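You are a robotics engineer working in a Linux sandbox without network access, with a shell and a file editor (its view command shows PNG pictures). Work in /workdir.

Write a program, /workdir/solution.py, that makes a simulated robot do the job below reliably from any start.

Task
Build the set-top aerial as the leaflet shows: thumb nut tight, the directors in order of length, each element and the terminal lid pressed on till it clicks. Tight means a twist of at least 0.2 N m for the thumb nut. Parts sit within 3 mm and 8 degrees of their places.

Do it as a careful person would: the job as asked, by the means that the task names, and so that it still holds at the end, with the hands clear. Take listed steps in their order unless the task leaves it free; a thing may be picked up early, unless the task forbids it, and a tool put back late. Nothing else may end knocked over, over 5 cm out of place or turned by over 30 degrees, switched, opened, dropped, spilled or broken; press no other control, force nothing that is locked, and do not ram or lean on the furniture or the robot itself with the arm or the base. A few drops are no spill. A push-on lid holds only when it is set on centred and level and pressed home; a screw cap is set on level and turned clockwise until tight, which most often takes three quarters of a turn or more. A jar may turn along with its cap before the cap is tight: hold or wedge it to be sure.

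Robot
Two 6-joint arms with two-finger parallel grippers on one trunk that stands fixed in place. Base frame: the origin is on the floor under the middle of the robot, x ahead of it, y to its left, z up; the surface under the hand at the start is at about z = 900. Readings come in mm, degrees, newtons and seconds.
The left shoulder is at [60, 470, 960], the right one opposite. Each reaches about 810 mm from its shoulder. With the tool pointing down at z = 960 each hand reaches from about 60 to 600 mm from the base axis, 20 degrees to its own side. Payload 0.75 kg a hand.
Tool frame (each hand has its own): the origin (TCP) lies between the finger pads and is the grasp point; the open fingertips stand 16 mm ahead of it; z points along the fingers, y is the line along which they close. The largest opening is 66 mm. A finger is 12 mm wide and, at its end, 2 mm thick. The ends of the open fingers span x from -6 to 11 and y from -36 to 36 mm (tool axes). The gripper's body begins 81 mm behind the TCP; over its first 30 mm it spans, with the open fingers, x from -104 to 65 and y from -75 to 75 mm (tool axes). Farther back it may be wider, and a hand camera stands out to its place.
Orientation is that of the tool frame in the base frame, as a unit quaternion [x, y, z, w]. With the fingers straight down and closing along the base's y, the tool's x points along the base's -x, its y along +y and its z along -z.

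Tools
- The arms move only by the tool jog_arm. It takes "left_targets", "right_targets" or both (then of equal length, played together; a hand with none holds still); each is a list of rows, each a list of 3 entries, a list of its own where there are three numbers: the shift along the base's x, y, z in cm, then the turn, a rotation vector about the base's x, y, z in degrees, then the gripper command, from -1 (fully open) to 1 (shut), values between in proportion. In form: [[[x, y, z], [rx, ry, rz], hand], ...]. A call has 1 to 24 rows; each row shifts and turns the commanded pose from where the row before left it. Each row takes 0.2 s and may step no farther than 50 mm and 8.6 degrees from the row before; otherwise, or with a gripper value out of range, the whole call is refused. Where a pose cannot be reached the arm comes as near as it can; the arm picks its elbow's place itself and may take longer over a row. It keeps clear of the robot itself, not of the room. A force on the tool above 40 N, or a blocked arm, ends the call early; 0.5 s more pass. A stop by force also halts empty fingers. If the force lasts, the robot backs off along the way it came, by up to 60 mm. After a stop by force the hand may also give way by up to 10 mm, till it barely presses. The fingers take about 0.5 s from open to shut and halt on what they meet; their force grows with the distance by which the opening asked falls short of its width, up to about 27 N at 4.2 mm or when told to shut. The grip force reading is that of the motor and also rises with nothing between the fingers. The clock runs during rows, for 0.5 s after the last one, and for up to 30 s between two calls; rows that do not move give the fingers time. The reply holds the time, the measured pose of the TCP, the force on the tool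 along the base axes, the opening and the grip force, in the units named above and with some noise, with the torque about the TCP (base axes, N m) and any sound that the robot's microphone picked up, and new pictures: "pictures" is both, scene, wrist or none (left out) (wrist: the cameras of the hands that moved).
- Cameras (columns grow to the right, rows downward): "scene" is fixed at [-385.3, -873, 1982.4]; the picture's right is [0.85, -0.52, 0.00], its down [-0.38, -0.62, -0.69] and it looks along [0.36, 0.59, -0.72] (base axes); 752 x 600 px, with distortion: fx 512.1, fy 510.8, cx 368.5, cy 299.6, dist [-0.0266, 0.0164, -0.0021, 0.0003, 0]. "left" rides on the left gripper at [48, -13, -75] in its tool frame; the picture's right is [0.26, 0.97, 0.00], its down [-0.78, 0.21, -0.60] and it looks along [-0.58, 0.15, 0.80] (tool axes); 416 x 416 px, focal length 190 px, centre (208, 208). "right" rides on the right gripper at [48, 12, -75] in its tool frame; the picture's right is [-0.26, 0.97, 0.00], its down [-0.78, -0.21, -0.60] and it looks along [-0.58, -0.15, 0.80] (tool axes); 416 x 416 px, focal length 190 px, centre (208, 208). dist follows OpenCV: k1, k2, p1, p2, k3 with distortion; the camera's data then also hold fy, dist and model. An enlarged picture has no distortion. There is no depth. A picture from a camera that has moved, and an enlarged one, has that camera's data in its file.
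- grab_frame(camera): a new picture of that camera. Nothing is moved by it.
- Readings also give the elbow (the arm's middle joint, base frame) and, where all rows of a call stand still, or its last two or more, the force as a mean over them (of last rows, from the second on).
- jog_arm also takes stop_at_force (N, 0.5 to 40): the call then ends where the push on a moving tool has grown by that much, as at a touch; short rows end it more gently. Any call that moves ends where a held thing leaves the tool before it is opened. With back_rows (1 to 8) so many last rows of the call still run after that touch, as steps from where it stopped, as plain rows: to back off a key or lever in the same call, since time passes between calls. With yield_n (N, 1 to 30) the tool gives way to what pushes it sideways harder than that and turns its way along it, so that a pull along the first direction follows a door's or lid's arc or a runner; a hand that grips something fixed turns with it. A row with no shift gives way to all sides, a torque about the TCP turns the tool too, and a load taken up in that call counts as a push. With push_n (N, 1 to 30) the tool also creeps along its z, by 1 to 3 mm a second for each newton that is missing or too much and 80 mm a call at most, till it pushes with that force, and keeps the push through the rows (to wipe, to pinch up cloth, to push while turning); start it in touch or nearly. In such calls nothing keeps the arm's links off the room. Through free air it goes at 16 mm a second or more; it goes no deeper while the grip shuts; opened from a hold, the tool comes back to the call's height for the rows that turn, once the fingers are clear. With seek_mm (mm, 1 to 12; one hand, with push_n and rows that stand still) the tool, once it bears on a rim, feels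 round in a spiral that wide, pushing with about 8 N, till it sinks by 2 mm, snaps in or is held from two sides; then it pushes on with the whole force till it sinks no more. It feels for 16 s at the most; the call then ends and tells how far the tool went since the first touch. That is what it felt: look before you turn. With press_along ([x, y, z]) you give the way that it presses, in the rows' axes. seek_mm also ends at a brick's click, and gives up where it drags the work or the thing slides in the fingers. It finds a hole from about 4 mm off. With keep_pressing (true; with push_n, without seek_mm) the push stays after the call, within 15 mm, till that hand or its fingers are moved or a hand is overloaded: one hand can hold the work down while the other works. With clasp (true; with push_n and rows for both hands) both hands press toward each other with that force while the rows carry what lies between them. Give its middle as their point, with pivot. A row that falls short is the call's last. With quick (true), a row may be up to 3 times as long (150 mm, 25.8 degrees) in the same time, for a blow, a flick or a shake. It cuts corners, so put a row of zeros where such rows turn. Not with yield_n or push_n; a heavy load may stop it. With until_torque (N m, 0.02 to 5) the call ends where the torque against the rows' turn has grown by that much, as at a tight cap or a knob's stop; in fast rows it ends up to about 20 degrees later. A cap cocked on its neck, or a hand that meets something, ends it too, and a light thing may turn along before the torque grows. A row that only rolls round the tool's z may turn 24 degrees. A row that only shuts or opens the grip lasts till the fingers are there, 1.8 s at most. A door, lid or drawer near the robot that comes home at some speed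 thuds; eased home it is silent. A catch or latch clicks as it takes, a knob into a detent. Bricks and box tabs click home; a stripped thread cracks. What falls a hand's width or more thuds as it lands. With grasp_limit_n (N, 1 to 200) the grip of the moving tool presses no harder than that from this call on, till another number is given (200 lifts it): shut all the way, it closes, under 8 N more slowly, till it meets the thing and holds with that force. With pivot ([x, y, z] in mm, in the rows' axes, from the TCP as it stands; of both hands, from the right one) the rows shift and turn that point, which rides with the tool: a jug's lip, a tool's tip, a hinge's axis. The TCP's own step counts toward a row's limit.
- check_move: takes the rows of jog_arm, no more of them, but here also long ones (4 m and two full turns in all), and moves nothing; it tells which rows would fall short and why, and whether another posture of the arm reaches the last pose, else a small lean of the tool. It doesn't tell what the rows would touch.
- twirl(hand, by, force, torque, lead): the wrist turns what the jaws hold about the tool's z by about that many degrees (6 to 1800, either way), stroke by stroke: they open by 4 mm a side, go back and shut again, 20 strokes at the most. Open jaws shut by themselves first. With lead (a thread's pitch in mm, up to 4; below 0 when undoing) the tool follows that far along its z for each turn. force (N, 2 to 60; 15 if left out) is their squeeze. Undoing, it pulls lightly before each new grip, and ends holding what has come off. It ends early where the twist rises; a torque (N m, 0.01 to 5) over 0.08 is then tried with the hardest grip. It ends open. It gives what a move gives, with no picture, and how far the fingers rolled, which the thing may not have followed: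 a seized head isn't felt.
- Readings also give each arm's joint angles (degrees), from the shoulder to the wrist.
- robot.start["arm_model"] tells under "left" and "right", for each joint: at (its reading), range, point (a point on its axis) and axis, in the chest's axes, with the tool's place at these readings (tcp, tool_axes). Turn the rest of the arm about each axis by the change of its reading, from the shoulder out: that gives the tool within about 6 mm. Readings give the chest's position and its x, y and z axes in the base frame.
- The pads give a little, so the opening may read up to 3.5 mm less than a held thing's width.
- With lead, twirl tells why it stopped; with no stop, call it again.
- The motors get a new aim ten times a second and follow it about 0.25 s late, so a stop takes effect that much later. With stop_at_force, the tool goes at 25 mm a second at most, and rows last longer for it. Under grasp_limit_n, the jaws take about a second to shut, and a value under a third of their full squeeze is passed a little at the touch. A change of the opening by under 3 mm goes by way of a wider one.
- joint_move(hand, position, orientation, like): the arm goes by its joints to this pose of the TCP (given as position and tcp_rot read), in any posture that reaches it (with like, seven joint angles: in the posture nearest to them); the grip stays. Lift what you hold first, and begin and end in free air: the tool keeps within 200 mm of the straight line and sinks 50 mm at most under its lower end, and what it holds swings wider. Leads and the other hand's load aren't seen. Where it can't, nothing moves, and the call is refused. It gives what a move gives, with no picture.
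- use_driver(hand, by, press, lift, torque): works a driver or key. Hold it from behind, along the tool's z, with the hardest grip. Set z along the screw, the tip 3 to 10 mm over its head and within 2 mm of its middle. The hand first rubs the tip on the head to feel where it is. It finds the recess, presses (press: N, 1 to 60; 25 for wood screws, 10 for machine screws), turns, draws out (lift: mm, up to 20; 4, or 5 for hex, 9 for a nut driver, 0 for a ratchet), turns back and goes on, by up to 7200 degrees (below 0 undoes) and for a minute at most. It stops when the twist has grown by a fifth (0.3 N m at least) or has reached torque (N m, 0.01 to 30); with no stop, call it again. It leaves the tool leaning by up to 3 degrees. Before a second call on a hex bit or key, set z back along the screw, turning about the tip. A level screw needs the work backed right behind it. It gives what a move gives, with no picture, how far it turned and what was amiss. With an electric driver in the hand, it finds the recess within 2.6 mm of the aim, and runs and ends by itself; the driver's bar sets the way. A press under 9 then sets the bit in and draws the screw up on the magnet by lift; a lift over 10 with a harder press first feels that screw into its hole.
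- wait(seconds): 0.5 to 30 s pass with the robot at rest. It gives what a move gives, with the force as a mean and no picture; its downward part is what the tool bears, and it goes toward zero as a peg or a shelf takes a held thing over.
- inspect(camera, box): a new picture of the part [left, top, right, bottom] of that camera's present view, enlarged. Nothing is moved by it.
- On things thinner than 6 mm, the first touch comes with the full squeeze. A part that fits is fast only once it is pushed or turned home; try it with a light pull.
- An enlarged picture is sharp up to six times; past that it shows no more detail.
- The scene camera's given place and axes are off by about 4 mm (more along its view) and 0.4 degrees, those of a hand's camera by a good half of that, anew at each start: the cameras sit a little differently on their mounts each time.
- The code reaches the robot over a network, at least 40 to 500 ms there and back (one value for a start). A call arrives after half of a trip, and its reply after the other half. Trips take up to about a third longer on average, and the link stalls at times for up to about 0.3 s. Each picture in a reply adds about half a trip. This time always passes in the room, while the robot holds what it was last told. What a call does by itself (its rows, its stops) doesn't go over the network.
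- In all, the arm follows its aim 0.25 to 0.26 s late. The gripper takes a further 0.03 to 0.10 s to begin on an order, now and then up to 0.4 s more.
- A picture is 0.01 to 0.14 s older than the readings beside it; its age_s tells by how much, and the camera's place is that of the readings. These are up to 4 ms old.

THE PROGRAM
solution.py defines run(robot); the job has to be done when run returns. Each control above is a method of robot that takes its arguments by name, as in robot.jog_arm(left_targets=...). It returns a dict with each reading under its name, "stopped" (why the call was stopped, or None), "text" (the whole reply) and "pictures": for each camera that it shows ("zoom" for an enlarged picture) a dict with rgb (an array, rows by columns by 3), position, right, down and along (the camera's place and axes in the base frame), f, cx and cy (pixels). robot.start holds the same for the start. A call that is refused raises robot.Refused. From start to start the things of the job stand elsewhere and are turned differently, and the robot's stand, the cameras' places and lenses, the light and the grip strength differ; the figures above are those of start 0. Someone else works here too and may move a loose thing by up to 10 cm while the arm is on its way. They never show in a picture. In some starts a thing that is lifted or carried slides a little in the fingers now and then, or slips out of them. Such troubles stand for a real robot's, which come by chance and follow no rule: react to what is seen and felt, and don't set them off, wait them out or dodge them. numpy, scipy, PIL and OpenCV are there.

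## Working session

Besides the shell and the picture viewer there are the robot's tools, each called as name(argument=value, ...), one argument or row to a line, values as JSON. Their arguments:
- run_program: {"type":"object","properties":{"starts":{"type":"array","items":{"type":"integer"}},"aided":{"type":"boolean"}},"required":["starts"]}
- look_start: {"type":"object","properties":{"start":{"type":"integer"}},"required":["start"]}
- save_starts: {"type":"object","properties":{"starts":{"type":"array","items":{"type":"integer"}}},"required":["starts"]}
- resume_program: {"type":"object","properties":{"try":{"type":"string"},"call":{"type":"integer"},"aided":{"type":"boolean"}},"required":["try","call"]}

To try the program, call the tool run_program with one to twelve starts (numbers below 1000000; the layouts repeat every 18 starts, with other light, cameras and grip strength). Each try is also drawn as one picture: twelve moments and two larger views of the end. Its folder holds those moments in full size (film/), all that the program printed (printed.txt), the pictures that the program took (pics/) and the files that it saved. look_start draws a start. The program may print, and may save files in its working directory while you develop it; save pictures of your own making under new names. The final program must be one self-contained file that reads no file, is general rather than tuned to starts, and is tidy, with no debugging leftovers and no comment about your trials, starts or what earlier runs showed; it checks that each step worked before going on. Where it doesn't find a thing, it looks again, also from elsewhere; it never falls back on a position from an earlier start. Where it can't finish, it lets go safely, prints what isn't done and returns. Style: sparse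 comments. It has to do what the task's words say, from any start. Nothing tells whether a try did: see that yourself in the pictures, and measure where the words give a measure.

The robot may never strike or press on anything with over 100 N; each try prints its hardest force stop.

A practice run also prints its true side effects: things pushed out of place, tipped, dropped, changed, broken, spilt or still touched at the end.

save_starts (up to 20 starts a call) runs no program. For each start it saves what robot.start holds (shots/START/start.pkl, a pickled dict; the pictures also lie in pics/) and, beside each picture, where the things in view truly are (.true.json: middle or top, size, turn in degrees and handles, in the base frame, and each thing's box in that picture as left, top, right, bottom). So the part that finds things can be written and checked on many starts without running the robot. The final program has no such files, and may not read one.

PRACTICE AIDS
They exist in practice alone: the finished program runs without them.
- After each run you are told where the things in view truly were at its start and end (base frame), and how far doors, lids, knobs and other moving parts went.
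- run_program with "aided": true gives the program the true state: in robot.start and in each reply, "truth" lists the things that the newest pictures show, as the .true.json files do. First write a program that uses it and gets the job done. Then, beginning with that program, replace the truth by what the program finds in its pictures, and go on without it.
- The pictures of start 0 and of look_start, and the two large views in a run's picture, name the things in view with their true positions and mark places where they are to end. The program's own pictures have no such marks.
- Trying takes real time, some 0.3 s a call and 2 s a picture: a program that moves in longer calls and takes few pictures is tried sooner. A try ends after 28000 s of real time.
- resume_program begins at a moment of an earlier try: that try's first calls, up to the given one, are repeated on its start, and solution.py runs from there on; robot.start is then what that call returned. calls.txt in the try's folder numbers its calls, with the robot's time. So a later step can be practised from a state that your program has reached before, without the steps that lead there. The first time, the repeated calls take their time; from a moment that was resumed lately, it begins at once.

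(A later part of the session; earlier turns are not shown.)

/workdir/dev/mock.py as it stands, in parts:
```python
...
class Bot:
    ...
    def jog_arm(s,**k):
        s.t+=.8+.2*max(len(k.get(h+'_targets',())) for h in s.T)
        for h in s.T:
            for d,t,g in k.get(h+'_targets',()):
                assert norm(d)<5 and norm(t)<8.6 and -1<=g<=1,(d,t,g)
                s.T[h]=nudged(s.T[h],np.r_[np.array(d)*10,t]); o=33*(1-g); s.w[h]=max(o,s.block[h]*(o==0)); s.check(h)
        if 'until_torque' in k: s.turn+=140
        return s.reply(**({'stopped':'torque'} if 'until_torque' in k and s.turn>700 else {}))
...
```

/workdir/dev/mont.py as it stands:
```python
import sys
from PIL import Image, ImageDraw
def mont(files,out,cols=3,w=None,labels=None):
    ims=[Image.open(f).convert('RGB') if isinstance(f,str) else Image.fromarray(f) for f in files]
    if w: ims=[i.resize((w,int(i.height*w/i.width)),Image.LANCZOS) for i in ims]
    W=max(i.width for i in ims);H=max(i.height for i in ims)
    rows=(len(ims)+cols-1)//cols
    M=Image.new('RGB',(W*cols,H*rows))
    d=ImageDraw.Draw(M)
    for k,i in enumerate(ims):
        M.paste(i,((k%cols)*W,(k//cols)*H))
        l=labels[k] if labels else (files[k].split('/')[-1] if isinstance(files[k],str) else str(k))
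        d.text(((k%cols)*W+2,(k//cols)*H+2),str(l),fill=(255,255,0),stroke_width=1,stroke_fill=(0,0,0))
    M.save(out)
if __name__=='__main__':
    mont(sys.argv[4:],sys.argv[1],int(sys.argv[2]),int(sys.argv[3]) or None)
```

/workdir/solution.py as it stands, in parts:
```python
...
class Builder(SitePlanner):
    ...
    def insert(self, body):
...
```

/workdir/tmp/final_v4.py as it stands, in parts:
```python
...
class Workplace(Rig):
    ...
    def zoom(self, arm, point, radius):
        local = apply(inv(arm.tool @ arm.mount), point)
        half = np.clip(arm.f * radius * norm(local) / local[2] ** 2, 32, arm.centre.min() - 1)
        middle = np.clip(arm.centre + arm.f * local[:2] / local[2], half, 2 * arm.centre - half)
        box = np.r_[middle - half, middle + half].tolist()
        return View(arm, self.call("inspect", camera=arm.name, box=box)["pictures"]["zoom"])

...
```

run_program(
  starts=[1842,1843,1844,1845,1846,1847,1848,1849,1850,1851,1852,1853],
)

```text
start 1842: the program ran to its end; ended at 1600 s after 808 calls; force stops 0; side effects: none; picture: runs/052_start1842/film.png
truly, at the start (base frame, mm): aerial foot middle [489.0, 177.0, 923.0], turned -84.0 degrees; mast middle [398.0, -209.0, 971.0], turned -24.0 degrees; boom middle [275.0, 145.0, 907.0], turned -90.0 degrees; thumb nut middle [487.0, -364.0, 907.0], turned -13.0 degrees; reflector middle [405.0, -300.0, 954.0], turned -90.0 degrees; dipole middle [307.0, -65.0, 916.0], turned -30.0 degrees; director middle [427.0, 477.0, 926.0], turned -86.0 degrees; director middle [375.0, 617.0, 911.0], turned -67.0 degrees; director middle [255.0, 283.0, 911.0], turned -3.0 degrees; director middle [425.0, 513.0, 926.0], turned -86.0 degrees; director middle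 [339.0, 292.0, 911.0], turned -162.0 degrees; director middle [422.0, 549.0, 926.0], turned -86.0 degrees; director middle [338.0, 412.0, 919.0], turned -81.0 degrees; terminal lid middle [475.0, -47.0, 908.0], turned 63.0 degrees; lid middle [440.0, -455.0, 1110.0], turned -90.0 degrees; kettle lid middle [328.0, -605.0, 1037.0], turned 180.0 degrees
truly, at the end (base frame, mm): aerial foot middle [387.0, 89.0, 923.0], turned -119.0 degrees; mast middle [386.0, 89.0, 975.0], turned 61.0 degrees; boom middle [411.0, 133.0, 1015.0], turned 61.0 degrees; thumb nut middle [386.0, 89.0, 1030.0], turned 61.0 degrees; reflector middle [308.0, -50.0, 1054.0], turned -119.0 degrees; dipole middle [338.0, 4.0, 1030.0], turned 61.0 degrees; director middle [366.0, 53.0, 1026.0], turned -120.0 degrees; director middle [407.0, 126.0, 1026.0], turned -120.0 degrees; director middle [429.0, 164.0, 1025.0], turned 59.0 degrees; director middle [450.0, 203.0, 1025.0], turned -120.0 degrees; director middle [472.0, 241.0, 1025.0], turned -121.0 degrees; director middle [494.0, 279.0, 1025.0], turned -119.0 degrees; director middle [515.0, 317.0, 1025.0], turned 61.0 degrees; terminal lid middle [338.0, 4.0, 1047.0], turned 61.0 degrees; lid middle [440.0, -455.0, 1110.0], turned -90.0 degrees; enamel mug middle [320.0, -455.0, 940.0], turned -180.0 degrees
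Trying again: no free way for the right arm.
The aerial is built; the thumb nut took a twist of 0.32 N m.

start 1843: the program ran to its end; ended at 1913 s after 851 calls; force stops 0; side effects: none; picture: runs/052_start1843/film.png
truly, at the start (base frame, mm): aerial foot middle [487.0, -80.0, 923.0], turned 89.0 degrees; mast middle [387.0, -614.0, 963.0], turned 172.0 degrees; boom middle [275.0, -105.0, 907.0], turned -90.0 degrees; thumb nut middle [447.0, -262.0, 907.0], turned 73.0 degrees; reflector middle [405.0, -550.0, 954.0], turned -90.0 degrees; dipole middle [336.0, -208.0, 915.0], turned -2.0 degrees; director middle [420.0, 220.0, 926.0], turned -90.0 degrees; director middle [420.0, 328.0, 926.0], turned -90.0 degrees; director middle [297.0, 171.0, 911.0], turned -5.0 degrees; director middle [376.0, 414.0, 911.0], turned -95.0 degrees; director middle [489.0, 136.0, 920.0], turned 98.0 degrees; director middle [420.0, 292.0, 926.0], turned -90.0 degrees; director middle [297.0, 30.0, 911.0], turned 95.0 degrees; terminal lid middle [405.0, -320.0, 908.0], turned -114.0 degrees; director board middle [420.0, 220.0, 912.0], turned -90.0 degrees; flat screwdriver middle [677.0, 287.0, 912.0], turned 32.0 degrees
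truly, at the end (base frame, mm): aerial foot middle [378.0, -107.0, 923.0], turned 83.0 degrees; mast middle [378.0, -107.0, 975.0], turned -97.0 degrees; boom middle [384.0, -58.0, 1015.0], turned 83.0 degrees; thumb nut middle [378.0, -107.0, 1030.0], turned -9.0 degrees; reflector middle [357.0, -266.0, 1054.0], turned -97.0 degrees; dipole middle [365.0, -205.0, 1030.0], turned 83.0 degrees; director middle [372.0, -149.0, 1026.0], turned 83.0 degrees; director middle [383.0, -66.0, 1025.0], turned 83.0 degrees; director middle [389.0, -22.0, 1025.0], turned 83.0 degrees; director middle [394.0, 22.0, 1025.0], turned 81.0 degrees; director middle [400.0, 65.0, 1025.0], turned -96.0 degrees; director middle [405.0, 109.0, 1025.0], turned 83.0 degrees; director middle [411.0, 152.0, 1025.0], turned 83.0 degrees; terminal lid middle [365.0, -205.0, 1047.0], turned -97.0 degrees; fittings board middle [405.0, -470.0, 915.0], turned -90.0 degrees; director board middle [420.0, 221.0, 912.0], turned -90.0 degrees
The aerial is built; the thumb nut took a twist of 0.35 N m.

start 1844: the program ran to its end; ended at 2746 s after 1250 calls; force stops 0; side effects: none; picture: runs/052_start1844/film.png
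truly, at the start (base frame, mm): aerial foot middle [561.0, -184.0, 923.0], turned 95.0 degrees; mast middle [375.0, -510.0, 971.0], turned 114.0 degrees; boom middle [366.0, -134.0, 907.0], turned -91.0 degrees; thumb nut middle [592.0, -361.0, 907.0], turned -84.0 degrees; reflector middle [497.0, -589.0, 954.0], turned -88.0 degrees; dipole middle [405.0, -242.0, 915.0], turned -160.0 degrees; director middle [520.0, 170.0, 926.0], turned -90.0 degrees; director middle [520.0, 278.0, 926.0], turned -90.0 degrees; director middle [520.0, 98.0, 926.0], turned -90.0 degrees; director middle [471.0, 355.0, 911.0], turned 110.0 degrees; director middle [440.0, 52.0, 919.0], turned -98.0 degrees; director middle [520.0, 242.0, 926.0], turned -90.0 degrees; director middle [520.0, 134.0, 926.0], turned -90.0 degrees; terminal lid middle [458.0, -511.0, 916.0], turned -118.0 degrees; director board middle [520.0, 170.0, 912.0], turned -90.0 degrees
truly, at the end (base frame, mm): aerial foot middle [460.0, -261.0, 923.0], turned 88.0 degrees; mast middle [460.0, -261.0, 975.0], turned -92.0 degrees; boom middle [462.0, -211.0, 1015.0], turned 89.0 degrees; thumb nut middle [460.0, -261.0, 1030.0], turned 116.0 degrees; reflector middle [456.0, -421.0, 1054.0], turned -90.0 degrees; dipole middle [458.0, -359.0, 1030.0], turned 89.0 degrees; director middle [459.0, -303.0, 1026.0], turned 88.0 degrees; director middle [462.0, -219.0, 1026.0], turned 88.0 degrees; director middle [463.0, -175.0, 1026.0], turned 88.0 degrees; director middle [464.0, -131.0, 1025.0], turned -93.0 degrees; director middle [465.0, -87.0, 1025.0], turned -92.0 degrees; director middle [466.0, -43.0, 1025.0], turned 87.0 degrees; director middle [467.0, 0.0, 1025.0], turned -91.0 degrees; terminal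 lid middle [458.0, -359.0, 1047.0], turned 89.0 degrees; fittings board middle [493.0, -509.0, 915.0], turned -88.0 degrees; director board middle [519.0, 169.0, 912.0], turned -90.0 degrees
Trying again: the nut slipped out of the fingers.
Trying again: the dipole slipped out of the fingers.
The aerial is built; the thumb nut took a twist of 0.32 N m.

start 1845: the program ran to its end; ended at 1962 s after 995 calls; force stops 0; side effects: none; picture: runs/052_start1845/film.png
truly, at the start (base frame, mm): aerial foot middle [507.0, -7.0, 923.0], turned -89.0 degrees; mast middle [393.0, -212.0, 963.0], turned 23.0 degrees; boom middle [326.0, 33.0, 907.0], turned -88.0 degrees; thumb nut middle [306.0, -269.0, 909.0], turned -23.0 degrees; reflector middle [455.0, -450.0, 954.0], turned -90.0 degrees; dipole middle [455.0, -390.0, 930.0], turned -90.0 degrees; director middle [492.0, 322.0, 926.0], turned -88.0 degrees; director middle [424.0, 468.0, 911.0], turned -171.0 degrees; director middle [495.0, 250.0, 926.0], turned -88.0 degrees; director middle [491.0, 358.0, 926.0], turned -88.0 degrees; director middle [496.0, 214.0, 926.0], turned -88.0 degrees; director middle [333.0, 322.0, 911.0], turned 0.0 degrees; director middle [436.0, 165.0, 911.0], turned -92.0 degrees; terminal lid middle [460.0, -178.0, 908.0], turned -109.0 degrees; director board middle [492.0, 322.0, 912.0], turned -88.0 degrees; fittings board middle [455.0, -370.0, 915.0], turned -90.0 degrees
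truly, at the end (base frame, mm): aerial foot middle [415.0, -129.0, 923.0], turned -95.0 degrees; mast middle [414.0, -129.0, 975.0], turned 85.0 degrees; boom middle [418.0, -79.0, 1015.0], turned 85.0 degrees; thumb nut middle [414.0, -129.0, 1030.0], turned -167.0 degrees; reflector middle [401.0, -288.0, 1054.0], turned -94.0 degrees; dipole middle [406.0, -226.0, 1030.0], turned 85.0 degrees; director middle [411.0, -171.0, 1026.0], turned 85.0 degrees; director middle [417.0, -87.0, 1025.0], turned 86.0 degrees; director middle [421.0, -43.0, 1025.0], turned -94.0 degrees; director middle [425.0, 1.0, 1025.0], turned -95.0 degrees; director middle [428.0, 45.0, 1025.0], turned -94.0 degrees; director middle [432.0, 89.0, 1025.0], turned 86.0 degrees; director middle [435.0, 131.0, 1025.0], turned -95.0 degrees; terminal lid middle [406.0, -226.0, 1047.0], turned 85.0 degrees; lid middle [490.0, -605.0, 1110.0], turned -90.0 degrees; fittings board middle [454.0, -370.0, 915.0], turned -90.0 degrees
Trying again: the nut does not get tight.
The aerial is built; the thumb nut took a twist of 0.29 N m.

start 1846: the program ran to its end; ended at 2142 s after 895 calls; force stops 0; side effects: none; picture: runs/052_start1846/film.png
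truly, at the start (base frame, mm): aerial foot middle [478.0, -240.0, 923.0], turned -73.0 degrees; mast middle [288.0, -651.0, 963.0], turned 176.0 degrees; boom middle [275.0, -155.0, 907.0], turned -90.0 degrees; thumb nut middle [361.0, -435.0, 915.0], turned -146.0 degrees; reflector middle [405.0, -600.0, 954.0], turned -90.0 degrees; dipole middle [405.0, -540.0, 930.0], turned -90.0 degrees; director middle [420.0, 170.0, 926.0], turned -90.0 degrees; director middle [420.0, 278.0, 926.0], turned -90.0 degrees; director middle [499.0, 118.0, 919.0], turned 100.0 degrees; director middle [377.0, 361.0, 911.0], turned 95.0 degrees; director middle [296.0, -6.0, 911.0], turned -114.0 degrees; director middle [420.0, 242.0, 926.0], turned -90.0 degrees; director middle [434.0, 1.0, 911.0], turned 37.0 degrees; terminal lid middle [329.0, -293.0, 908.0], turned -76.0 degrees; director board middle [420.0, 170.0, 912.0], turned -90.0 degrees; fittings board middle [405.0, -520.0, 915.0], turned -90.0 degrees
truly, at the end (base frame, mm): aerial foot middle [403.0, -108.0, 923.0], turned -118.0 degrees; boom middle [426.0, -64.0, 1015.0], turned 62.0 degrees; thumb nut middle [403.0, -108.0, 1030.0], turned 109.0 degrees; reflector middle [328.0, -249.0, 1054.0], turned -118.0 degrees; dipole middle [357.0, -194.0, 1030.0], turned 62.0 degrees; director middle [383.0, -145.0, 1026.0], turned 63.0 degrees; director middle [422.0, -71.0, 1026.0], turned 62.0 degrees; director middle [443.0, -32.0, 1025.0], turned 62.0 degrees; director middle [463.0, 7.0, 1025.0], turned 62.0 degrees; director middle [484.0, 46.0, 1025.0], turned -118.0 degrees; director middle [504.0, 85.0, 1025.0], turned -117.0 degrees; director middle [524.0, 123.0, 1025.0], turned 62.0 degrees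; terminal lid middle [357.0, -194.0, 1047.0], turned -118.0 degrees; fittings board middle [404.0, -519.0, 915.0], turned -90.0 degrees; director board middle [420.0, 171.0, 912.0], turned -90.0 degrees; lid middle [440.0, -755.0, 1110.0], turned -90.0 degrees
Trying again: the orange slipped out of the fingers.
The aerial is built; the thumb nut took a twist of 0.40 N m.

start 1847: the program ran to its end; ended at 1926 s after 902 calls; force stops 0; side effects: none; picture: runs/052_start1847/film.png
truly, at the start (base frame, mm): aerial foot middle [526.0, 0.0, 923.0], turned 90.0 degrees; mast middle [524.0, -528.0, 963.0], turned 125.0 degrees; boom middle [325.0, -5.0, 907.0], turned -90.0 degrees; thumb nut middle [339.0, -308.0, 909.0], turned -76.0 degrees; reflector middle [495.0, -440.0, 954.0], turned -87.0 degrees; dipole middle [492.0, -380.0, 930.0], turned -87.0 degrees; director middle [334.0, 263.0, 911.0], turned 175.0 degrees; director middle [467.0, 418.0, 926.0], turned -87.0 degrees; director middle [354.0, 62.0, 911.0], turned 141.0 degrees; director middle [471.0, 346.0, 926.0], turned -87.0 degrees; director middle [524.0, 209.0, 920.0], turned -87.0 degrees; director middle [469.0, 382.0, 926.0], turned -87.0 degrees; director middle [474.0, 274.0, 926.0], turned -87.0 degrees; terminal lid middle [442.0, -266.0, 916.0], turned 61.0 degrees; director board middle [473.0, 310.0, 912.0], turned -87.0 degrees; fittings board middle [491.0, -360.0, 915.0], turned -87.0 degrees
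truly, at the end (base frame, mm): aerial foot middle [352.0, -104.0, 923.0], turned 82.0 degrees; mast middle [352.0, -104.0, 975.0], turned -98.0 degrees; boom middle [360.0, -54.0, 1015.0], turned 81.0 degrees; thumb nut middle [352.0, -104.0, 1030.0], turned -95.0 degrees; reflector middle [327.0, -261.0, 1054.0], turned 80.0 degrees; dipole middle [337.0, -200.0, 1030.0], turned 81.0 degrees; director middle [345.0, -145.0, 1026.0], turned -99.0 degrees; director middle [358.0, -62.0, 1026.0], turned 81.0 degrees; director middle [365.0, -18.0, 1025.0], turned -99.0 degrees; director middle [372.0, 25.0, 1025.0], turned -100.0 degrees; director middle [379.0, 68.0, 1025.0], turned -97.0 degrees; director middle [386.0, 112.0, 1025.0], turned -99.0 degrees; director middle [393.0, 154.0, 1025.0], turned -99.0 degrees; terminal lid middle [337.0, -200.0, 1047.0], turned -99.0 degrees; lid middle [490.0, -605.0, 1110.0], turned -90.0 degrees; director board middle [473.0, 309.0, 912.0], turned -87.0 degrees
Trying again: no grasp serves for the orange.
The aerial is built; the thumb nut took a twist of 0.37 N m.

start 1848: the program ran to its end; ended at 1888 s after 872 calls; force stops 0; side effects: none; picture: runs/052_start1848/film.png
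truly, at the start (base frame, mm): aerial foot middle [518.0, -104.0, 923.0], turned 118.0 degrees; mast middle [497.0, -310.0, 971.0], turned -93.0 degrees; boom middle [328.0, 32.0, 907.0], turned -92.0 degrees; thumb nut middle [450.0, -310.0, 915.0], turned -90.0 degrees; reflector middle [455.0, -450.0, 954.0], turned -90.0 degrees; dipole middle [455.0, -390.0, 930.0], turned -90.0 degrees; director middle [477.0, 332.0, 926.0], turned -93.0 degrees; director middle [416.0, 486.0, 911.0], turned -109.0 degrees; director middle [473.0, 260.0, 926.0], turned -93.0 degrees; director middle [405.0, 162.0, 912.0], turned -155.0 degrees; director middle [281.0, 179.0, 911.0], turned -170.0 degrees; director middle [481.0, 404.0, 926.0], turned -93.0 degrees; director middle [533.0, 158.0, 911.0], turned 90.0 degrees; terminal lid middle [357.0, -283.0, 916.0], turned 152.0 degrees; fittings board middle [455.0, -370.0, 915.0], turned -90.0 degrees; director board middle [477.0, 332.0, 912.0], turned -93.0 degrees
truly, at the end (base frame, mm): aerial foot middle [419.0, -127.0, 923.0], turned 76.0 degrees; mast middle [419.0, -127.0, 975.0], turned -104.0 degrees; boom middle [431.0, -79.0, 1015.0], turned 76.0 degrees; thumb nut middle [419.0, -127.0, 1030.0], turned -157.0 degrees; reflector middle [380.0, -282.0, 1054.0], turned 76.0 degrees; dipole middle [395.0, -222.0, 1030.0], turned -104.0 degrees; director middle [409.0, -168.0, 1026.0], turned 76.0 degrees; director middle [429.0, -86.0, 1025.0], turned 76.0 degrees; director middle [440.0, -44.0, 1025.0], turned -104.0 degrees; director middle [450.0, -1.0, 1025.0], turned -104.0 degrees; director middle [461.0, 42.0, 1025.0], turned 79.0 degrees; director middle [471.0, 85.0, 1025.0], turned 77.0 degrees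; director middle [482.0, 126.0, 1025.0], turned 76.0 degrees; terminal lid middle [395.0, -222.0, 1047.0], turned 75.0 degrees; lid middle [490.0, -605.0, 1110.0], turned -90.0 degrees; fittings board middle [456.0, -370.0, 915.0], turned -90.0 degrees
Trying again: the reflector is not where it was.
The aerial is built; the thumb nut took a twist of 0.33 N m.

start 1849: the program ran to its end; ended at 1522 s after 769 calls; force stops 0; side effects: none; picture: runs/052_start1849/film.png
truly, at the start (base frame, mm): aerial foot middle [468.0, -69.0, 923.0], turned 84.0 degrees; mast middle [362.0, -271.0, 971.0], turned 68.0 degrees; boom middle [242.0, 54.0, 907.0], turned -92.0 degrees; thumb nut middle [263.0, -291.0, 915.0], turned -126.0 degrees; reflector middle [412.0, -422.0, 954.0], turned -82.0 degrees; dipole middle [403.0, -362.0, 930.0], turned -82.0 degrees; director middle [389.0, 520.0, 912.0], turned -173.0 degrees; director middle [315.0, 458.0, 916.0], turned -1.0 degrees; director middle [266.0, 258.0, 912.0], turned -2.0 degrees; director middle [421.0, 130.0, 911.0], turned 66.0 degrees; director middle [299.0, 42.0, 911.0], turned 17.0 degrees; director middle [408.0, 393.0, 926.0], turned -92.0 degrees; director middle [404.0, 285.0, 926.0], turned -92.0 degrees; terminal lid middle [309.0, -162.0, 908.0], turned -162.0 degrees; director board middle [405.0, 321.0, 912.0], turned -92.0 degrees; fittings board middle [401.0, -342.0, 915.0], turned -82.0 degrees
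truly, at the end (base frame, mm): aerial foot middle [339.0, -59.0, 923.0], turned 104.0 degrees; mast middle [339.0, -59.0, 975.0], turned 104.0 degrees; boom middle [328.0, -11.0, 1015.0], turned 103.0 degrees; thumb nut middle [339.0, -59.0, 1030.0], turned 112.0 degrees; reflector middle [376.0, -215.0, 1054.0], turned -76.0 degrees; dipole middle [362.0, -155.0, 1030.0], turned 103.0 degrees; director middle [349.0, -100.0, 1026.0], turned -77.0 degrees; director middle [329.0, -19.0, 1025.0], turned -77.0 degrees; director middle [319.0, 24.0, 1025.0], turned 103.0 degrees; director middle [309.0, 67.0, 1025.0], turned -75.0 degrees; director middle [299.0, 110.0, 1025.0], turned -76.0 degrees; director middle [289.0, 153.0, 1025.0], turned -75.0 degrees; director middle [279.0, 194.0, 1025.0], turned 104.0 degrees; terminal lid middle [362.0, -155.0, 1047.0], turned 103.0 degrees; lid middle [440.0, -605.0, 1110.0], turned -90.0 degrees; fittings board middle [400.0, -342.0, 915.0], turned -82.0 degrees
Trying again: the lid is not where it was.
The aerial is built; the thumb nut took a twist of 0.31 N m.

start 1850: the program ran to its end; ended at 1735 s after 853 calls; force stops 0; side effects: none; picture: runs/052_start1850/film.png
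truly, at the start (base frame, mm): aerial foot middle [496.0, -175.0, 923.0], turned -17.0 degrees; mast middle [387.0, -321.0, 963.0], turned -17.0 degrees; boom middle [328.0, -99.0, 907.0], turned -90.0 degrees; thumb nut middle [484.0, -304.0, 907.0], turned -93.0 degrees; reflector middle [455.0, -550.0, 954.0], turned -90.0 degrees; dipole middle [428.0, -506.0, 924.0], turned 89.0 degrees; director middle [310.0, 178.0, 912.0], turned -173.0 degrees; director middle [464.0, 325.0, 926.0], turned -89.0 degrees; director middle [496.0, 204.0, 919.0], turned 89.0 degrees; director middle [465.0, 253.0, 926.0], turned -89.0 degrees; director middle [504.0, 35.0, 911.0], turned 166.0 degrees; director middle [416.0, 385.0, 911.0], turned -92.0 degrees; director middle [439.0, 8.0, 911.0], turned -8.0 degrees; terminal lid middle [452.0, -617.0, 908.0], turned 8.0 degrees; director board middle [465.0, 217.0, 912.0], turned -89.0 degrees; fittings board middle [455.0, -470.0, 915.0], turned -90.0 degrees
truly, at the end (base frame, mm): aerial foot middle [440.0, -149.0, 923.0], turned -96.0 degrees; mast middle [440.0, -149.0, 975.0], turned 85.0 degrees; boom middle [445.0, -99.0, 1015.0], turned 84.0 degrees; thumb nut middle [440.0, -149.0, 1030.0], turned -170.0 degrees; reflector middle [424.0, -308.0, 1054.0], turned -97.0 degrees; dipole middle [431.0, -247.0, 1030.0], turned -96.0 degrees; director middle [436.0, -191.0, 1026.0], turned 84.0 degrees; director middle [444.0, -107.0, 1025.0], turned 84.0 degrees; director middle [449.0, -64.0, 1025.0], turned 85.0 degrees; director middle [453.0, -20.0, 1025.0], turned -96.0 degrees; director middle [457.0, 24.0, 1025.0], turned -95.0 degrees; director middle [462.0, 68.0, 1025.0], turned -95.0 degrees; director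 middle [466.0, 111.0, 1025.0], turned 85.0 degrees; terminal lid middle [431.0, -247.0, 1047.0], turned 84.0 degrees; fittings board middle [454.0, -470.0, 915.0], turned -90.0 degrees; director board middle [465.0, 216.0, 912.0], turned -89.0 degrees
Trying again: the boom is not on its seat.
The aerial is built; the thumb nut took a twist of 0.43 N m.

start 1851: the program ran to its end; ended at 1744 s after 863 calls; force stops 0; side effects: none; picture: runs/052_start1851/film.png
truly, at the start (base frame, mm): aerial foot middle [445.0, 15.0, 923.0], turned -118.0 degrees; mast middle [252.0, -366.0, 963.0], turned 22.0 degrees; boom middle [275.0, -5.0, 907.0], turned -90.0 degrees; thumb nut middle [232.0, -178.0, 907.0], turned -179.0 degrees; reflector middle [405.0, -450.0, 954.0], turned -90.0 degrees; dipole middle [456.0, -217.0, 915.0], turned -75.0 degrees; director middle [420.0, 320.0, 926.0], turned -90.0 degrees; director middle [420.0, 428.0, 926.0], turned -90.0 degrees; director middle [420.0, 248.0, 926.0], turned -90.0 degrees; director middle [420.0, 356.0, 926.0], turned -90.0 degrees; director middle [257.0, 175.0, 912.0], turned -1.0 degrees; director middle [420.0, 392.0, 926.0], turned -90.0 degrees; director middle [420.0, 284.0, 926.0], turned -90.0 degrees; terminal lid middle [464.0, -373.0, 916.0], turned 25.0 degrees; lid middle [440.0, -605.0, 1110.0], turned -90.0 degrees; director board middle [420.0, 320.0, 912.0], turned -90.0 degrees
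truly, at the end (base frame, mm): aerial foot middle [378.0, -131.0, 923.0], turned -100.0 degrees; mast middle [378.0, -132.0, 975.0], turned 80.0 degrees; boom middle [387.0, -83.0, 1015.0], turned 79.0 degrees; thumb nut middle [378.0, -132.0, 1030.0], turned -68.0 degrees; reflector middle [348.0, -289.0, 1054.0], turned -101.0 degrees; dipole middle [360.0, -228.0, 1030.0], turned -101.0 degrees; director middle [370.0, -173.0, 1026.0], turned 79.0 degrees; director middle [386.0, -91.0, 1026.0], turned 79.0 degrees; director middle [394.0, -48.0, 1025.0], turned 78.0 degrees; director middle [402.0, -4.0, 1025.0], turned -100.0 degrees; director middle [410.0, 39.0, 1025.0], turned -99.0 degrees; director middle [418.0, 82.0, 1025.0], turned -101.0 degrees; director middle [426.0, 124.0, 1025.0], turned 80.0 degrees; terminal lid middle [360.0, -228.0, 1047.0], turned -101.0 degrees; lid middle [440.0, -605.0, 1110.0], turned -90.0 degrees; fittings board middle [405.0, -370.0, 915.0], turned -90.0 degrees
Trying again: the reflector is not where it was.
The aerial is built; the thumb nut took a twist of 0.35 N m.

start 1852: the program ran to its end; ended at 1798 s after 787 calls; force stops 0; side effects: none; picture: runs/052_start1852/film.png
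truly, at the start (base frame, mm): aerial foot middle [483.0, -37.0, 923.0], turned -70.0 degrees; mast middle [427.0, -573.0, 963.0], turned 41.0 degrees; boom middle [272.0, -50.0, 907.0], turned -91.0 degrees; thumb nut middle [354.0, -536.0, 907.0], turned 6.0 degrees; reflector middle [405.0, -500.0, 954.0], turned -90.0 degrees; dipole middle [303.0, -175.0, 916.0], turned 1.0 degrees; director middle [420.0, 270.0, 926.0], turned -90.0 degrees; director middle [420.0, 378.0, 926.0], turned -90.0 degrees; director middle [307.0, 83.0, 911.0], turned 2.0 degrees; director middle [378.0, 460.0, 911.0], turned 94.0 degrees; director middle [420.0, 162.0, 926.0], turned -90.0 degrees; director middle [420.0, 342.0, 926.0], turned -90.0 degrees; director middle [420.0, 234.0, 926.0], turned -90.0 degrees; terminal lid middle [386.0, -232.0, 908.0], turned -172.0 degrees; director board middle [420.0, 270.0, 912.0], turned -90.0 degrees; flat screwdriver middle [677.0, 337.0, 912.0], turned 32.0 degrees
truly, at the end (base frame, mm): aerial foot middle [393.0, -111.0, 923.0], turned -106.0 degrees; mast middle [393.0, -111.0, 975.0], turned -106.0 degrees; boom middle [407.0, -63.0, 1015.0], turned 73.0 degrees; thumb nut middle [393.0, -111.0, 1030.0], turned 169.0 degrees; reflector middle [347.0, -265.0, 1054.0], turned 72.0 degrees; dipole middle [365.0, -205.0, 1030.0], turned 73.0 degrees; director middle [381.0, -152.0, 1026.0], turned 73.0 degrees; director middle [405.0, -71.0, 1025.0], turned 74.0 degrees; director middle [417.0, -29.0, 1025.0], turned 73.0 degrees; director middle [430.0, 13.0, 1025.0], turned -106.0 degrees; director middle [442.0, 55.0, 1025.0], turned -106.0 degrees; director middle [455.0, 98.0, 1025.0], turned -106.0 degrees; director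 middle [467.0, 139.0, 1025.0], turned -106.0 degrees; terminal lid middle [365.0, -205.0, 1047.0], turned -107.0 degrees; fittings board middle [404.0, -420.0, 915.0], turned -90.0 degrees; lid middle [440.0, -655.0, 1110.0], turned -90.0 degrees
The aerial is built; the thumb nut took a twist of 0.29 N m.

start 1853: the program ran to its end; ended at 1608 s after 756 calls; force stops 0; side effects: none; picture: runs/052_start1853/film.png
truly, at the start (base frame, mm): aerial foot middle [454.0, -45.0, 923.0], turned 14.0 degrees; mast middle [462.0, -554.0, 963.0], turned 146.0 degrees; boom middle [261.0, -58.0, 907.0], turned -87.0 degrees; thumb nut middle [413.0, -216.0, 907.0], turned 162.0 degrees; reflector middle [412.0, -493.0, 954.0], turned -88.0 degrees; dipole middle [363.0, -430.0, 923.0], turned -90.0 degrees; director middle [444.0, 258.0, 926.0], turned -88.0 degrees; director middle [381.0, 410.0, 911.0], turned -107.0 degrees; director middle [447.0, 186.0, 926.0], turned -88.0 degrees; director middle [442.0, 294.0, 926.0], turned -88.0 degrees; director middle [448.0, 150.0, 926.0], turned -88.0 degrees; director middle [441.0, 330.0, 926.0], turned -88.0 degrees; director middle [275.0, 254.0, 911.0], turned -21.0 degrees; terminal lid middle [322.0, -257.0, 908.0], turned 89.0 degrees; director board middle [444.0, 258.0, 912.0], turned -88.0 degrees; fittings board middle [409.0, -413.0, 915.0], turned -88.0 degrees
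truly, at the end (base frame, mm): aerial foot middle [356.0, -131.0, 923.0], turned 93.0 degrees; mast middle [356.0, -131.0, 975.0], turned -87.0 degrees; boom middle [353.0, -81.0, 1015.0], turned 93.0 degrees; thumb nut middle [356.0, -131.0, 1030.0], turned -178.0 degrees; reflector middle [364.0, -291.0, 1054.0], turned -86.0 degrees; dipole middle [361.0, -229.0, 1030.0], turned 93.0 degrees; director middle [358.0, -173.0, 1026.0], turned 93.0 degrees; director middle [354.0, -89.0, 1026.0], turned 93.0 degrees; director middle [351.0, -46.0, 1025.0], turned 93.0 degrees; director middle [349.0, -2.0, 1025.0], turned -88.0 degrees; director middle [347.0, 42.0, 1025.0], turned 93.0 degrees; director middle [345.0, 86.0, 1025.0], turned 94.0 degrees; director middle [342.0, 129.0, 1025.0], turned -87.0 degrees; terminal lid middle [361.0, -229.0, 1047.0], turned 93.0 degrees; fittings board middle [408.0, -413.0, 915.0], turned -88.0 degrees; lid middle [440.0, -655.0, 1110.0], turned -90.0 degrees
The aerial is built; the thumb nut took a twist of 0.36 N m.
```

```bash
cd /workdir; python - <<'E'
import sys,glob; sys.path.insert(0,'dev')
from mont import mont
from PIL import Image
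import numpy as np
R=sorted(glob.glob('runs/052_*'))
ims=[np.array(Image.open(sorted(glob.glob(r+'/film/*.png'))[-1]).convert('RGB').crop((360,190,680,450)).resize((480,390),Image.LANCZOS)) for r in R]
mont(ims,'tmp/m.png',4,None,[r[-4:] for r in R])
E
grep -n wait runs/052_start1845/calls.txt | awk '{print $1}' | cut -d: -f1 | tr '\n' ' '; ls runs/052_start1845; cat dev/un.py | head -30; ls runs | tail -30 | head -18; cat runs/047*/solution.py | head -60
```

```text
386 387 388 390 391 392 394 395 396 398 399 400 402 403 404 406 407 408 410 411 412 414 415 416 429 430 431 446 447 448 450 451 452 464 465 466 477 478 479 481 482 483 485 486 487 489 490 491 504 505 506 519 520 521 534 535 536 538 539 540 542 543 544 558 559 560 562 563 564 593 594 595 597 598 599 601 602 603 605 606 607 609 610 611 613 614 615 617 618 619 calls.txt
film
film.png
pics
printed.txt
solution.py
"""offline access to an unaided run's pictures"""
from off import *
import json,os,drive
from drive import ps
def uviews(b,lo,hi):
    out=[]
    for x in sorted(glob.glob(b.run+'/pics/*.png'),key=lambda x:int(os.path.basename(x).split('_')[0])):
        n=int(os.path.basename(x).split('_')[0])
        if not 0<n<=hi: continue
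        d=json.load(open(x[:-3]+'json'))
        if 'zoom' in x:
            ms=[a.margin(camera_pose(d)@inv(a.given_mount)) for a in b.arms]
            arm=b.arms[int(np.argmax(ms))]; amb=min(ms)>-3
            if amb: arm=b.arms[getattr(b,'sides',{}).get(n,int(d['position'][1]<0))]
        else: arm,amb=b.arms['right' in x],False
        arm.motors=inverse(camera_pose(d)@inv(arm.given_mount),pose(arm.shoulder),arm.side)
        if n<lo: continue
        d['rgb']=cv2.imread(x)[...,::-1].copy(); v=View(arm,d); v.n=n; v.amb=amb; out.append(v)
    return out
def unaided(run):
    run=sorted(glob.glob(f'/workdir/runs/{run}'))[0]; b=Builder(Fake(pickle.load(open('/workdir/shots/%s/start.pkl'%run.split('start')[-1],'rb')))); b.run=run
    if not os.path.exists(run+'/sv.pkl'):
        b.sweep=lambda:uviews(b,0,50)[:26]; b.survey(); pickle.dump(drive.state(b),open(run+'/sv.pkl','wb'))
    drive.restore(b,pickle.load(open(run+'/sv.pkl','rb'))); return b
def put(b,name,mid,yaw):
    x=b.bodies[name]; x.local=pose(mid)@spin(2,yaw)@pose(-(x.shape.low+x.shape.high)/2)
if __name__=='__main__':
    for r in sys.argv[1:]:
        b=unaided(r); print(r,[(n,ps(x.pose),round(x.support,2)) for n,x in b.bodies.items() if n in('foot','boom','nut','dipole')])
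045_start1822
046_start1822
047_start1822
048_start131
048_start138
048_start146
048_start1800
048_start1822
048_start1824
048_start1825
048_start1827
048_start1828
048_start1829
048_start206
048_start212
049_start1827
050_start1827
051_start1827
def run(robot):
    def show(r):
        y={t['name']:t.get('yaw') for t in (r.get('truth') or robot.grab_frame(camera='left').get('truth'))}
        print(r['time'],y.get('thumb nut'),y.get('mast'),r['right_joint angles'][-1],r['right_moment'][2],r['right_contact_force'],r['right_position'],'w',r['right_width'],r.get('heard') or '')
    robot.grab_frame(camera='left')
    show(robot.start)
    for i in range(20 if robot.start['time']<1200 else 8 if robot.start['time']>1250 else 0):
        show(robot.jog_arm(right_targets=[[[0,0,0],[0,0,-5],1]]))
        show(robot.wait(seconds=2))
```

View /workdir/tmp/m.png

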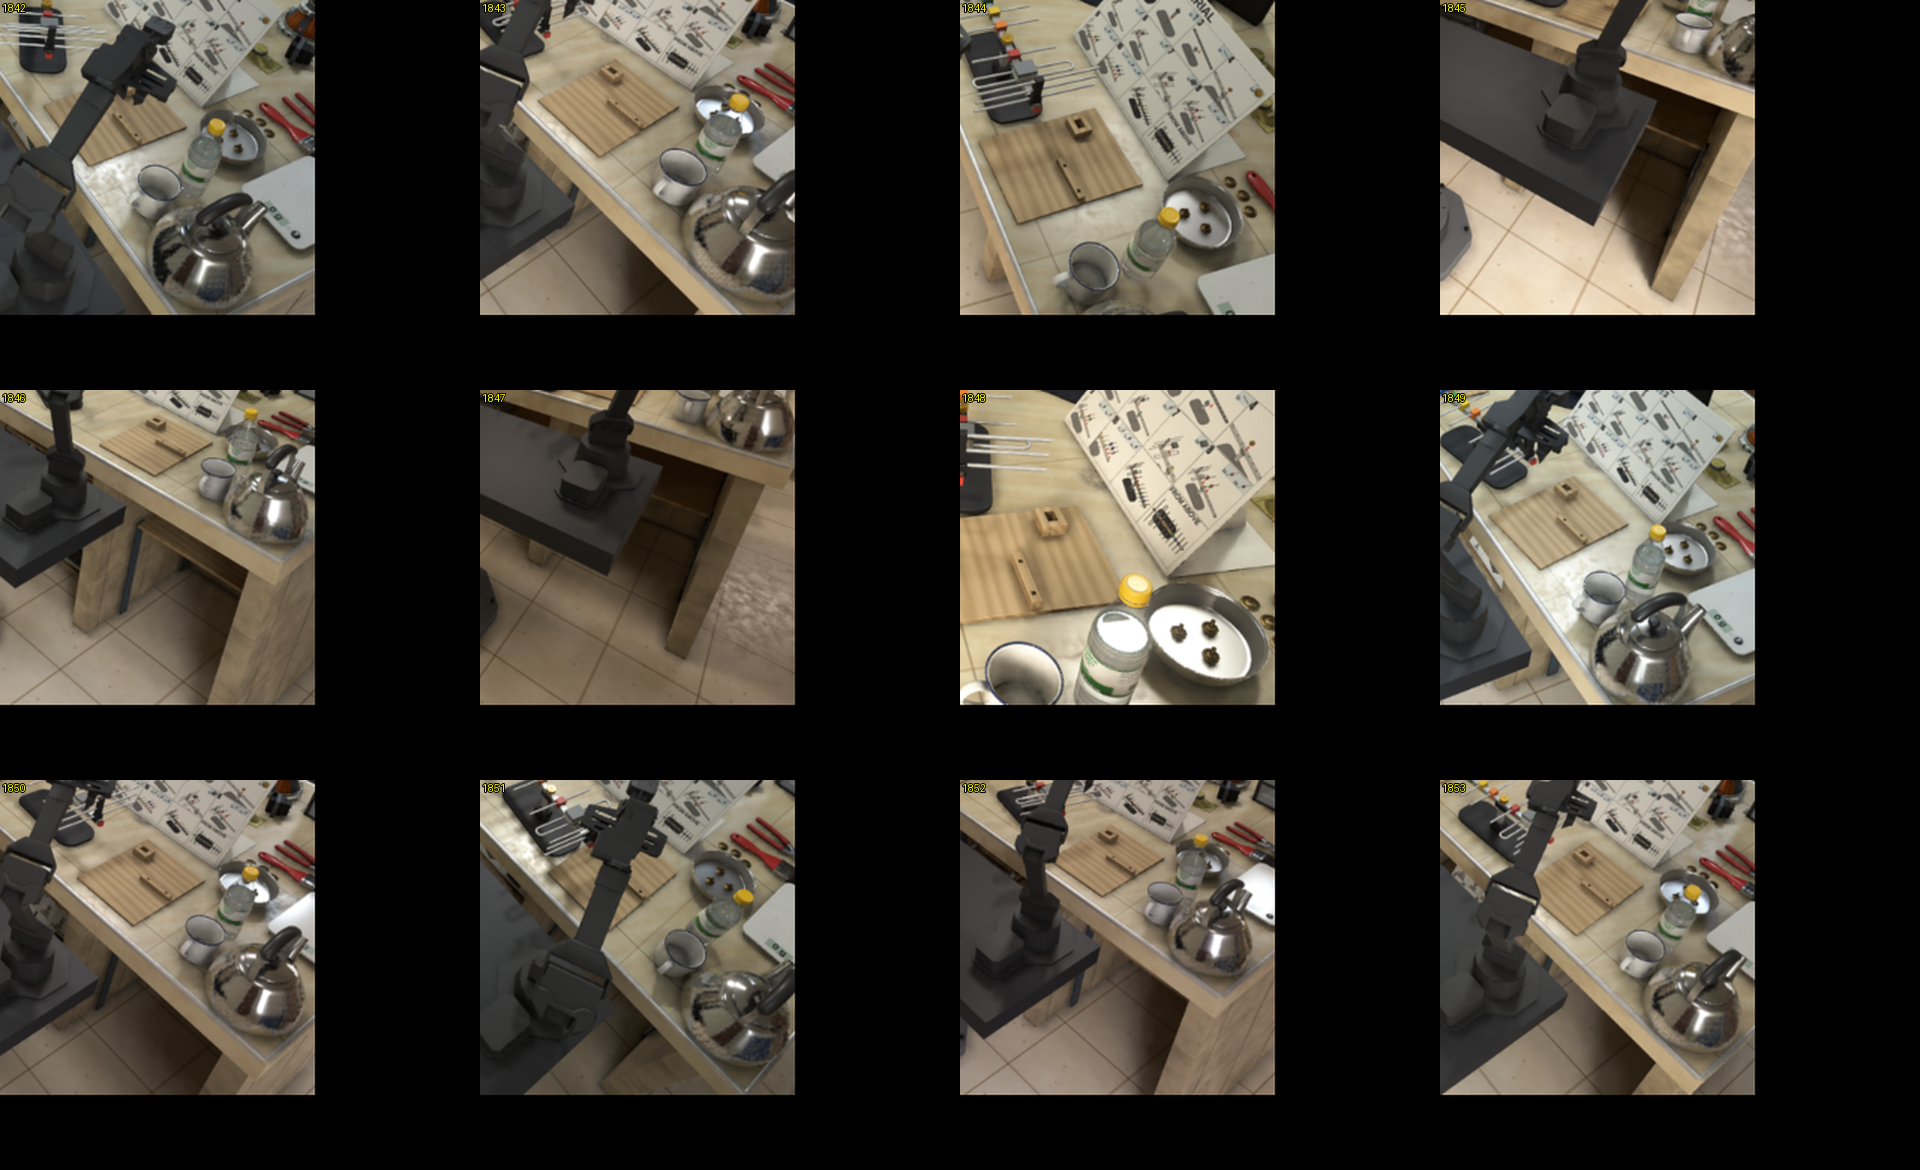

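```bash
cd /workdir; python - <<'E'
import sys,glob,os; sys.path.insert(0,'dev')
from mont import mont
from PIL import Image
import numpy as np
R=sorted(glob.glob('runs/052_*')); F=[];L=[]
for r in R:
    P=sorted(glob.glob(r+'/pics/*zoom.png'),key=lambda x:int(os.path.basename(x).split('_')[0]))
    F+=[P[-1],P[-2]]; L+=[r[-4:]]*2
mont(F,'tmp/m.png',6,320,L)
E
cmp solution.py tmp/final_v4.py && cat > solution.py <<'X'
import numpy as np
def run(robot):
    s=robot.start; h=min(('left','right'),key=lambda h:abs(s[h+'_width']-24)); o='left' if h=='right' else 'right'
    def show(r):
        y={t['name']:t.get('yaw') for t in robot.grab_frame(camera=o).get('truth')}
        print(round((y['thumb nut']-y.get('mast',y.get('boom')))%360),'%.2f'%r[h+'_moment'][2],round(r[h+'_position'][2]),round(r[h+'_width']),r.get('heard') or '',end='| ')
    print(h); show(s)
    for turn in [5]*18+[-5]*22:
        robot.jog_arm(**{h+'_targets':[[[0,0,0],[0,0,turn],1]]})
        show(robot.wait(seconds=1))
X
```

```text
(no output)
```

View /workdir/tmp/m.png

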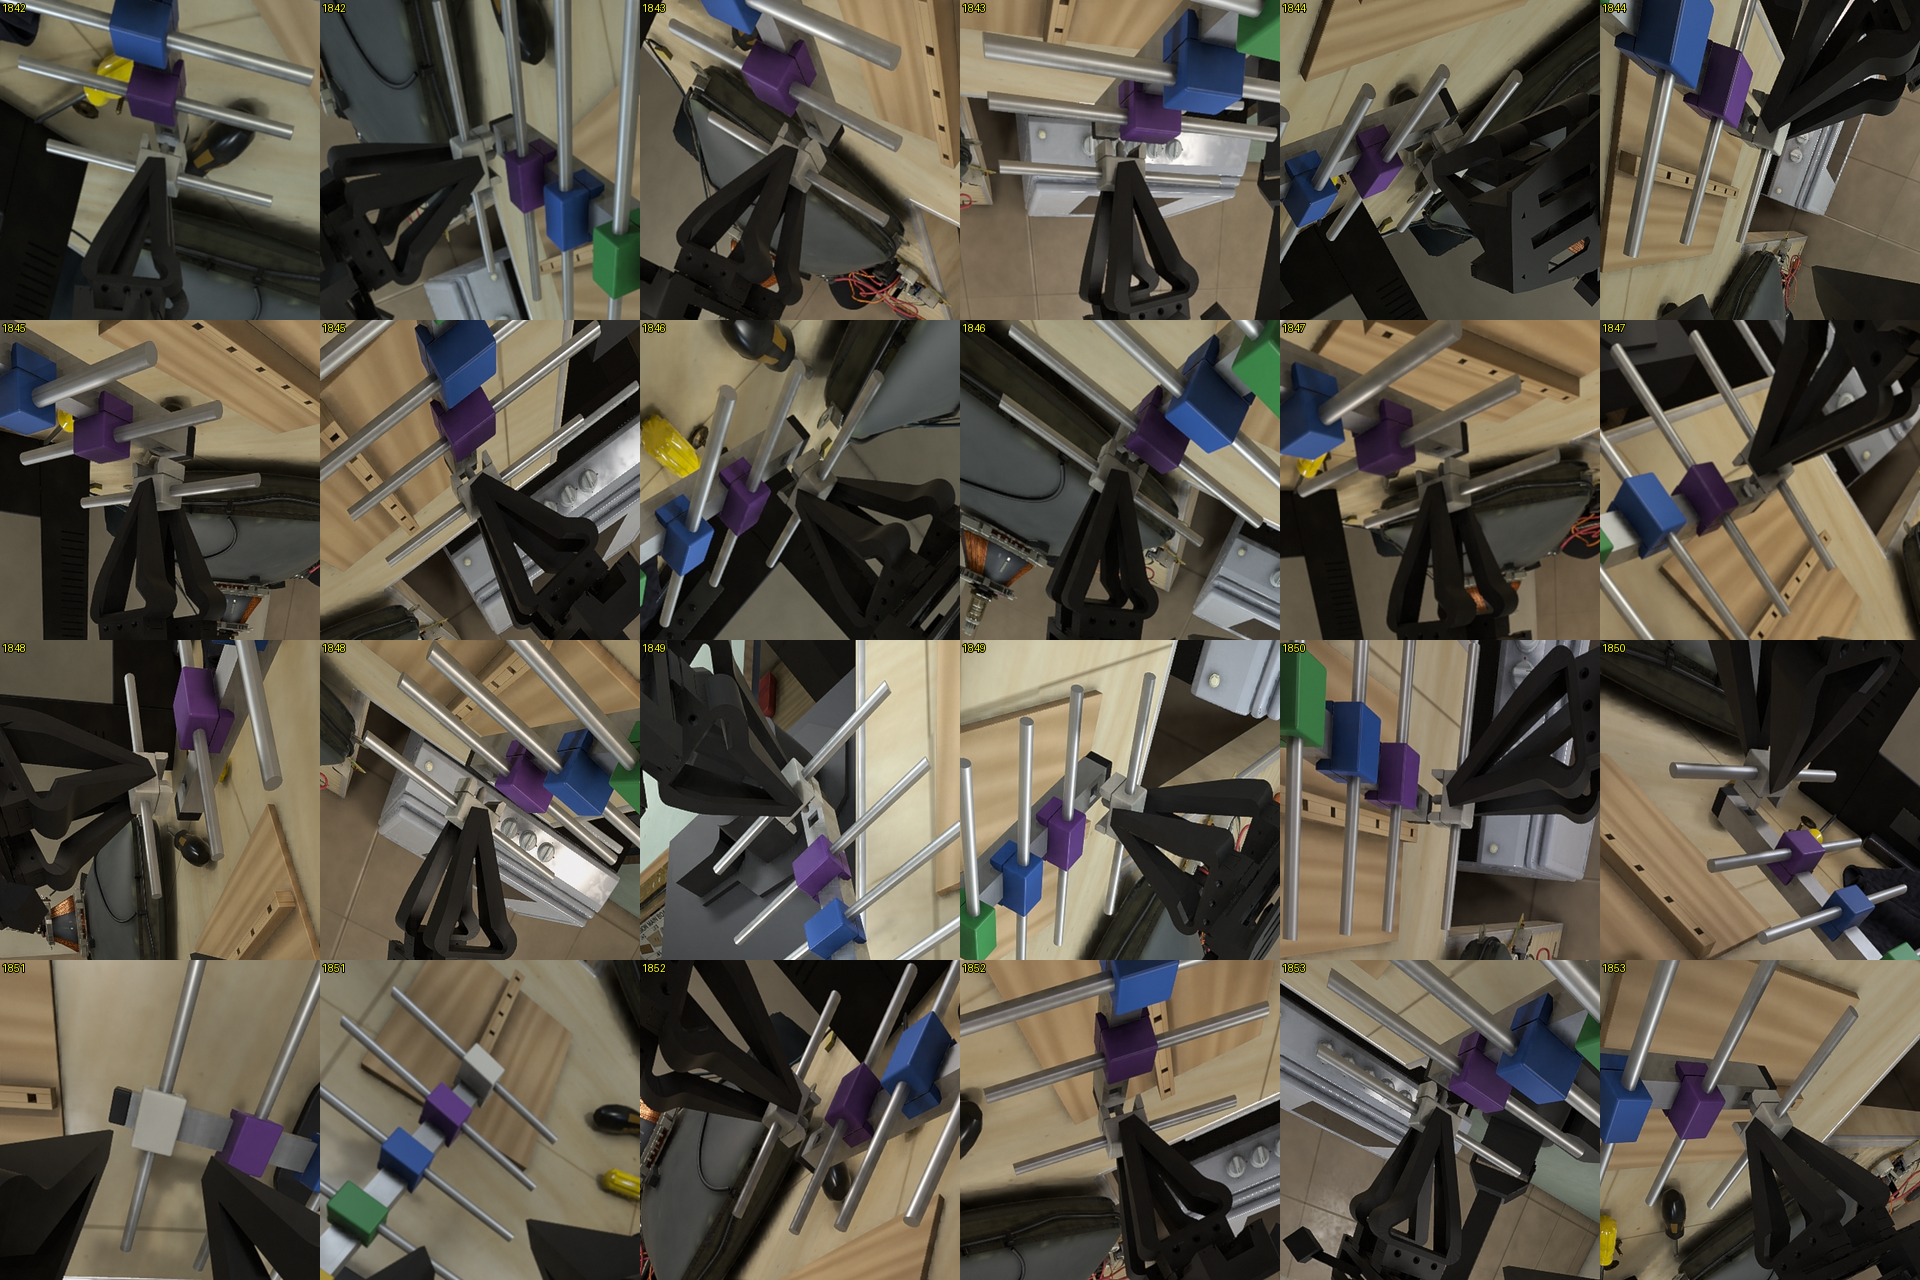

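resume_program(
  try="052_start1845",
  call=619,
  aided=true,
)

```text
start 1845: the program ran to its end; ended at 1255 s after 121 calls; force stops 0; side effects: ae nut is still touched; picture: runs/053_start1845/film.png
truly, at the start (base frame, mm): aerial foot middle [507.0, -7.0, 923.0], turned -89.0 degrees; mast middle [393.0, -212.0, 963.0], turned 23.0 degrees; boom middle [326.0, 33.0, 907.0], turned -88.0 degrees; thumb nut middle [306.0, -269.0, 909.0], turned -23.0 degrees; reflector middle [455.0, -450.0, 954.0], turned -90.0 degrees; dipole middle [455.0, -390.0, 930.0], turned -90.0 degrees; director middle [492.0, 322.0, 926.0], turned -88.0 degrees; director middle [424.0, 468.0, 911.0], turned -171.0 degrees; director middle [495.0, 250.0, 926.0], turned -88.0 degrees; director middle [491.0, 358.0, 926.0], turned -88.0 degrees; director middle [496.0, 214.0, 926.0], turned -88.0 degrees; director middle [333.0, 322.0, 911.0], turned 0.0 degrees; director middle [436.0, 165.0, 911.0], turned -92.0 degrees; terminal lid middle [460.0, -178.0, 908.0], turned -109.0 degrees; director board middle [492.0, 322.0, 912.0], turned -88.0 degrees; fittings board middle [455.0, -370.0, 915.0], turned -90.0 degrees
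truly, at the end (base frame, mm): aerial foot middle [415.0, -129.0, 923.0], turned -95.0 degrees; mast middle [414.0, -128.0, 975.0], turned 85.0 degrees; boom middle [416.0, -77.0, 1015.0], turned 85.0 degrees; thumb nut middle [412.0, -127.0, 1031.0], turned -167.0 degrees; reflector middle [455.0, -450.0, 954.0], turned -90.0 degrees; dipole middle [455.0, -390.0, 930.0], turned -90.0 degrees; director middle [492.0, 322.0, 926.0], turned -88.0 degrees; director middle [424.0, 468.0, 911.0], turned -171.0 degrees; director middle [495.0, 250.0, 926.0], turned -88.0 degrees; director middle [490.0, 358.0, 926.0], turned -88.0 degrees; director middle [497.0, 510.0, 911.0], turned -118.0 degrees; director middle [333.0, 322.0, 911.0], turned 0.0 degrees; director middle [618.0, 441.0, 912.0], turned -54.0 degrees; terminal lid middle [461.0, -513.0, 908.0], turned -103.0 degrees; fittings board middle [455.0, -370.0, 915.0], turned -90.0 degrees; leaflet middle [765.0, -225.0, 1033.0], turned -90.0 degrees
left
108 -0.03 1074 31 | 108 0.16 1075 0 | 108 -0.19 1076 0 | 108 -0.17 1076 0 | 108 -0.17 1075 0 | 108 -0.19 1076 0 | 108 -0.16 1076 0 | 108 -0.17 1076 0 | 108 -0.15 1076 0 | 108 -0.19 1076 0 | 108 -0.16 1076 0 | 108 -0.14 1077 0 | 108 -0.17 1076 0 | 108 -0.15 1077 0 | 108 -0.20 1077 0 | 108 -0.15 1077 0 | 108 -0.16 1076 0 | 108 -0.23 1072 0 | 108 -0.09 1072 0 | 108 0.18 1063 0 | 108 0.17 1063 0 | 108 0.16 1063 0 | 108 0.11 1064 0 | 108 0.04 1064 0 | 108 0.18 1064 0 | 108 0.15 1065 0 | 108 0.16 1065 0 | 108 0.19 1065 0 | 108 0.19 1066 0 | 108 0.14 1067 0 | 108 0.20 1066 0 | 108 0.21 1067 0 | 108 0.16 1068 0 | 108 0.13 1068 0 | 108 0.21 1068 0 | 108 0.11 1067 0 | 108 0.12 1067 0 | 108 0.16 1066 0 | 108 0.25 1066 0 | 108 0.32 1066 0 | 108 0.28 1066 0 |
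```

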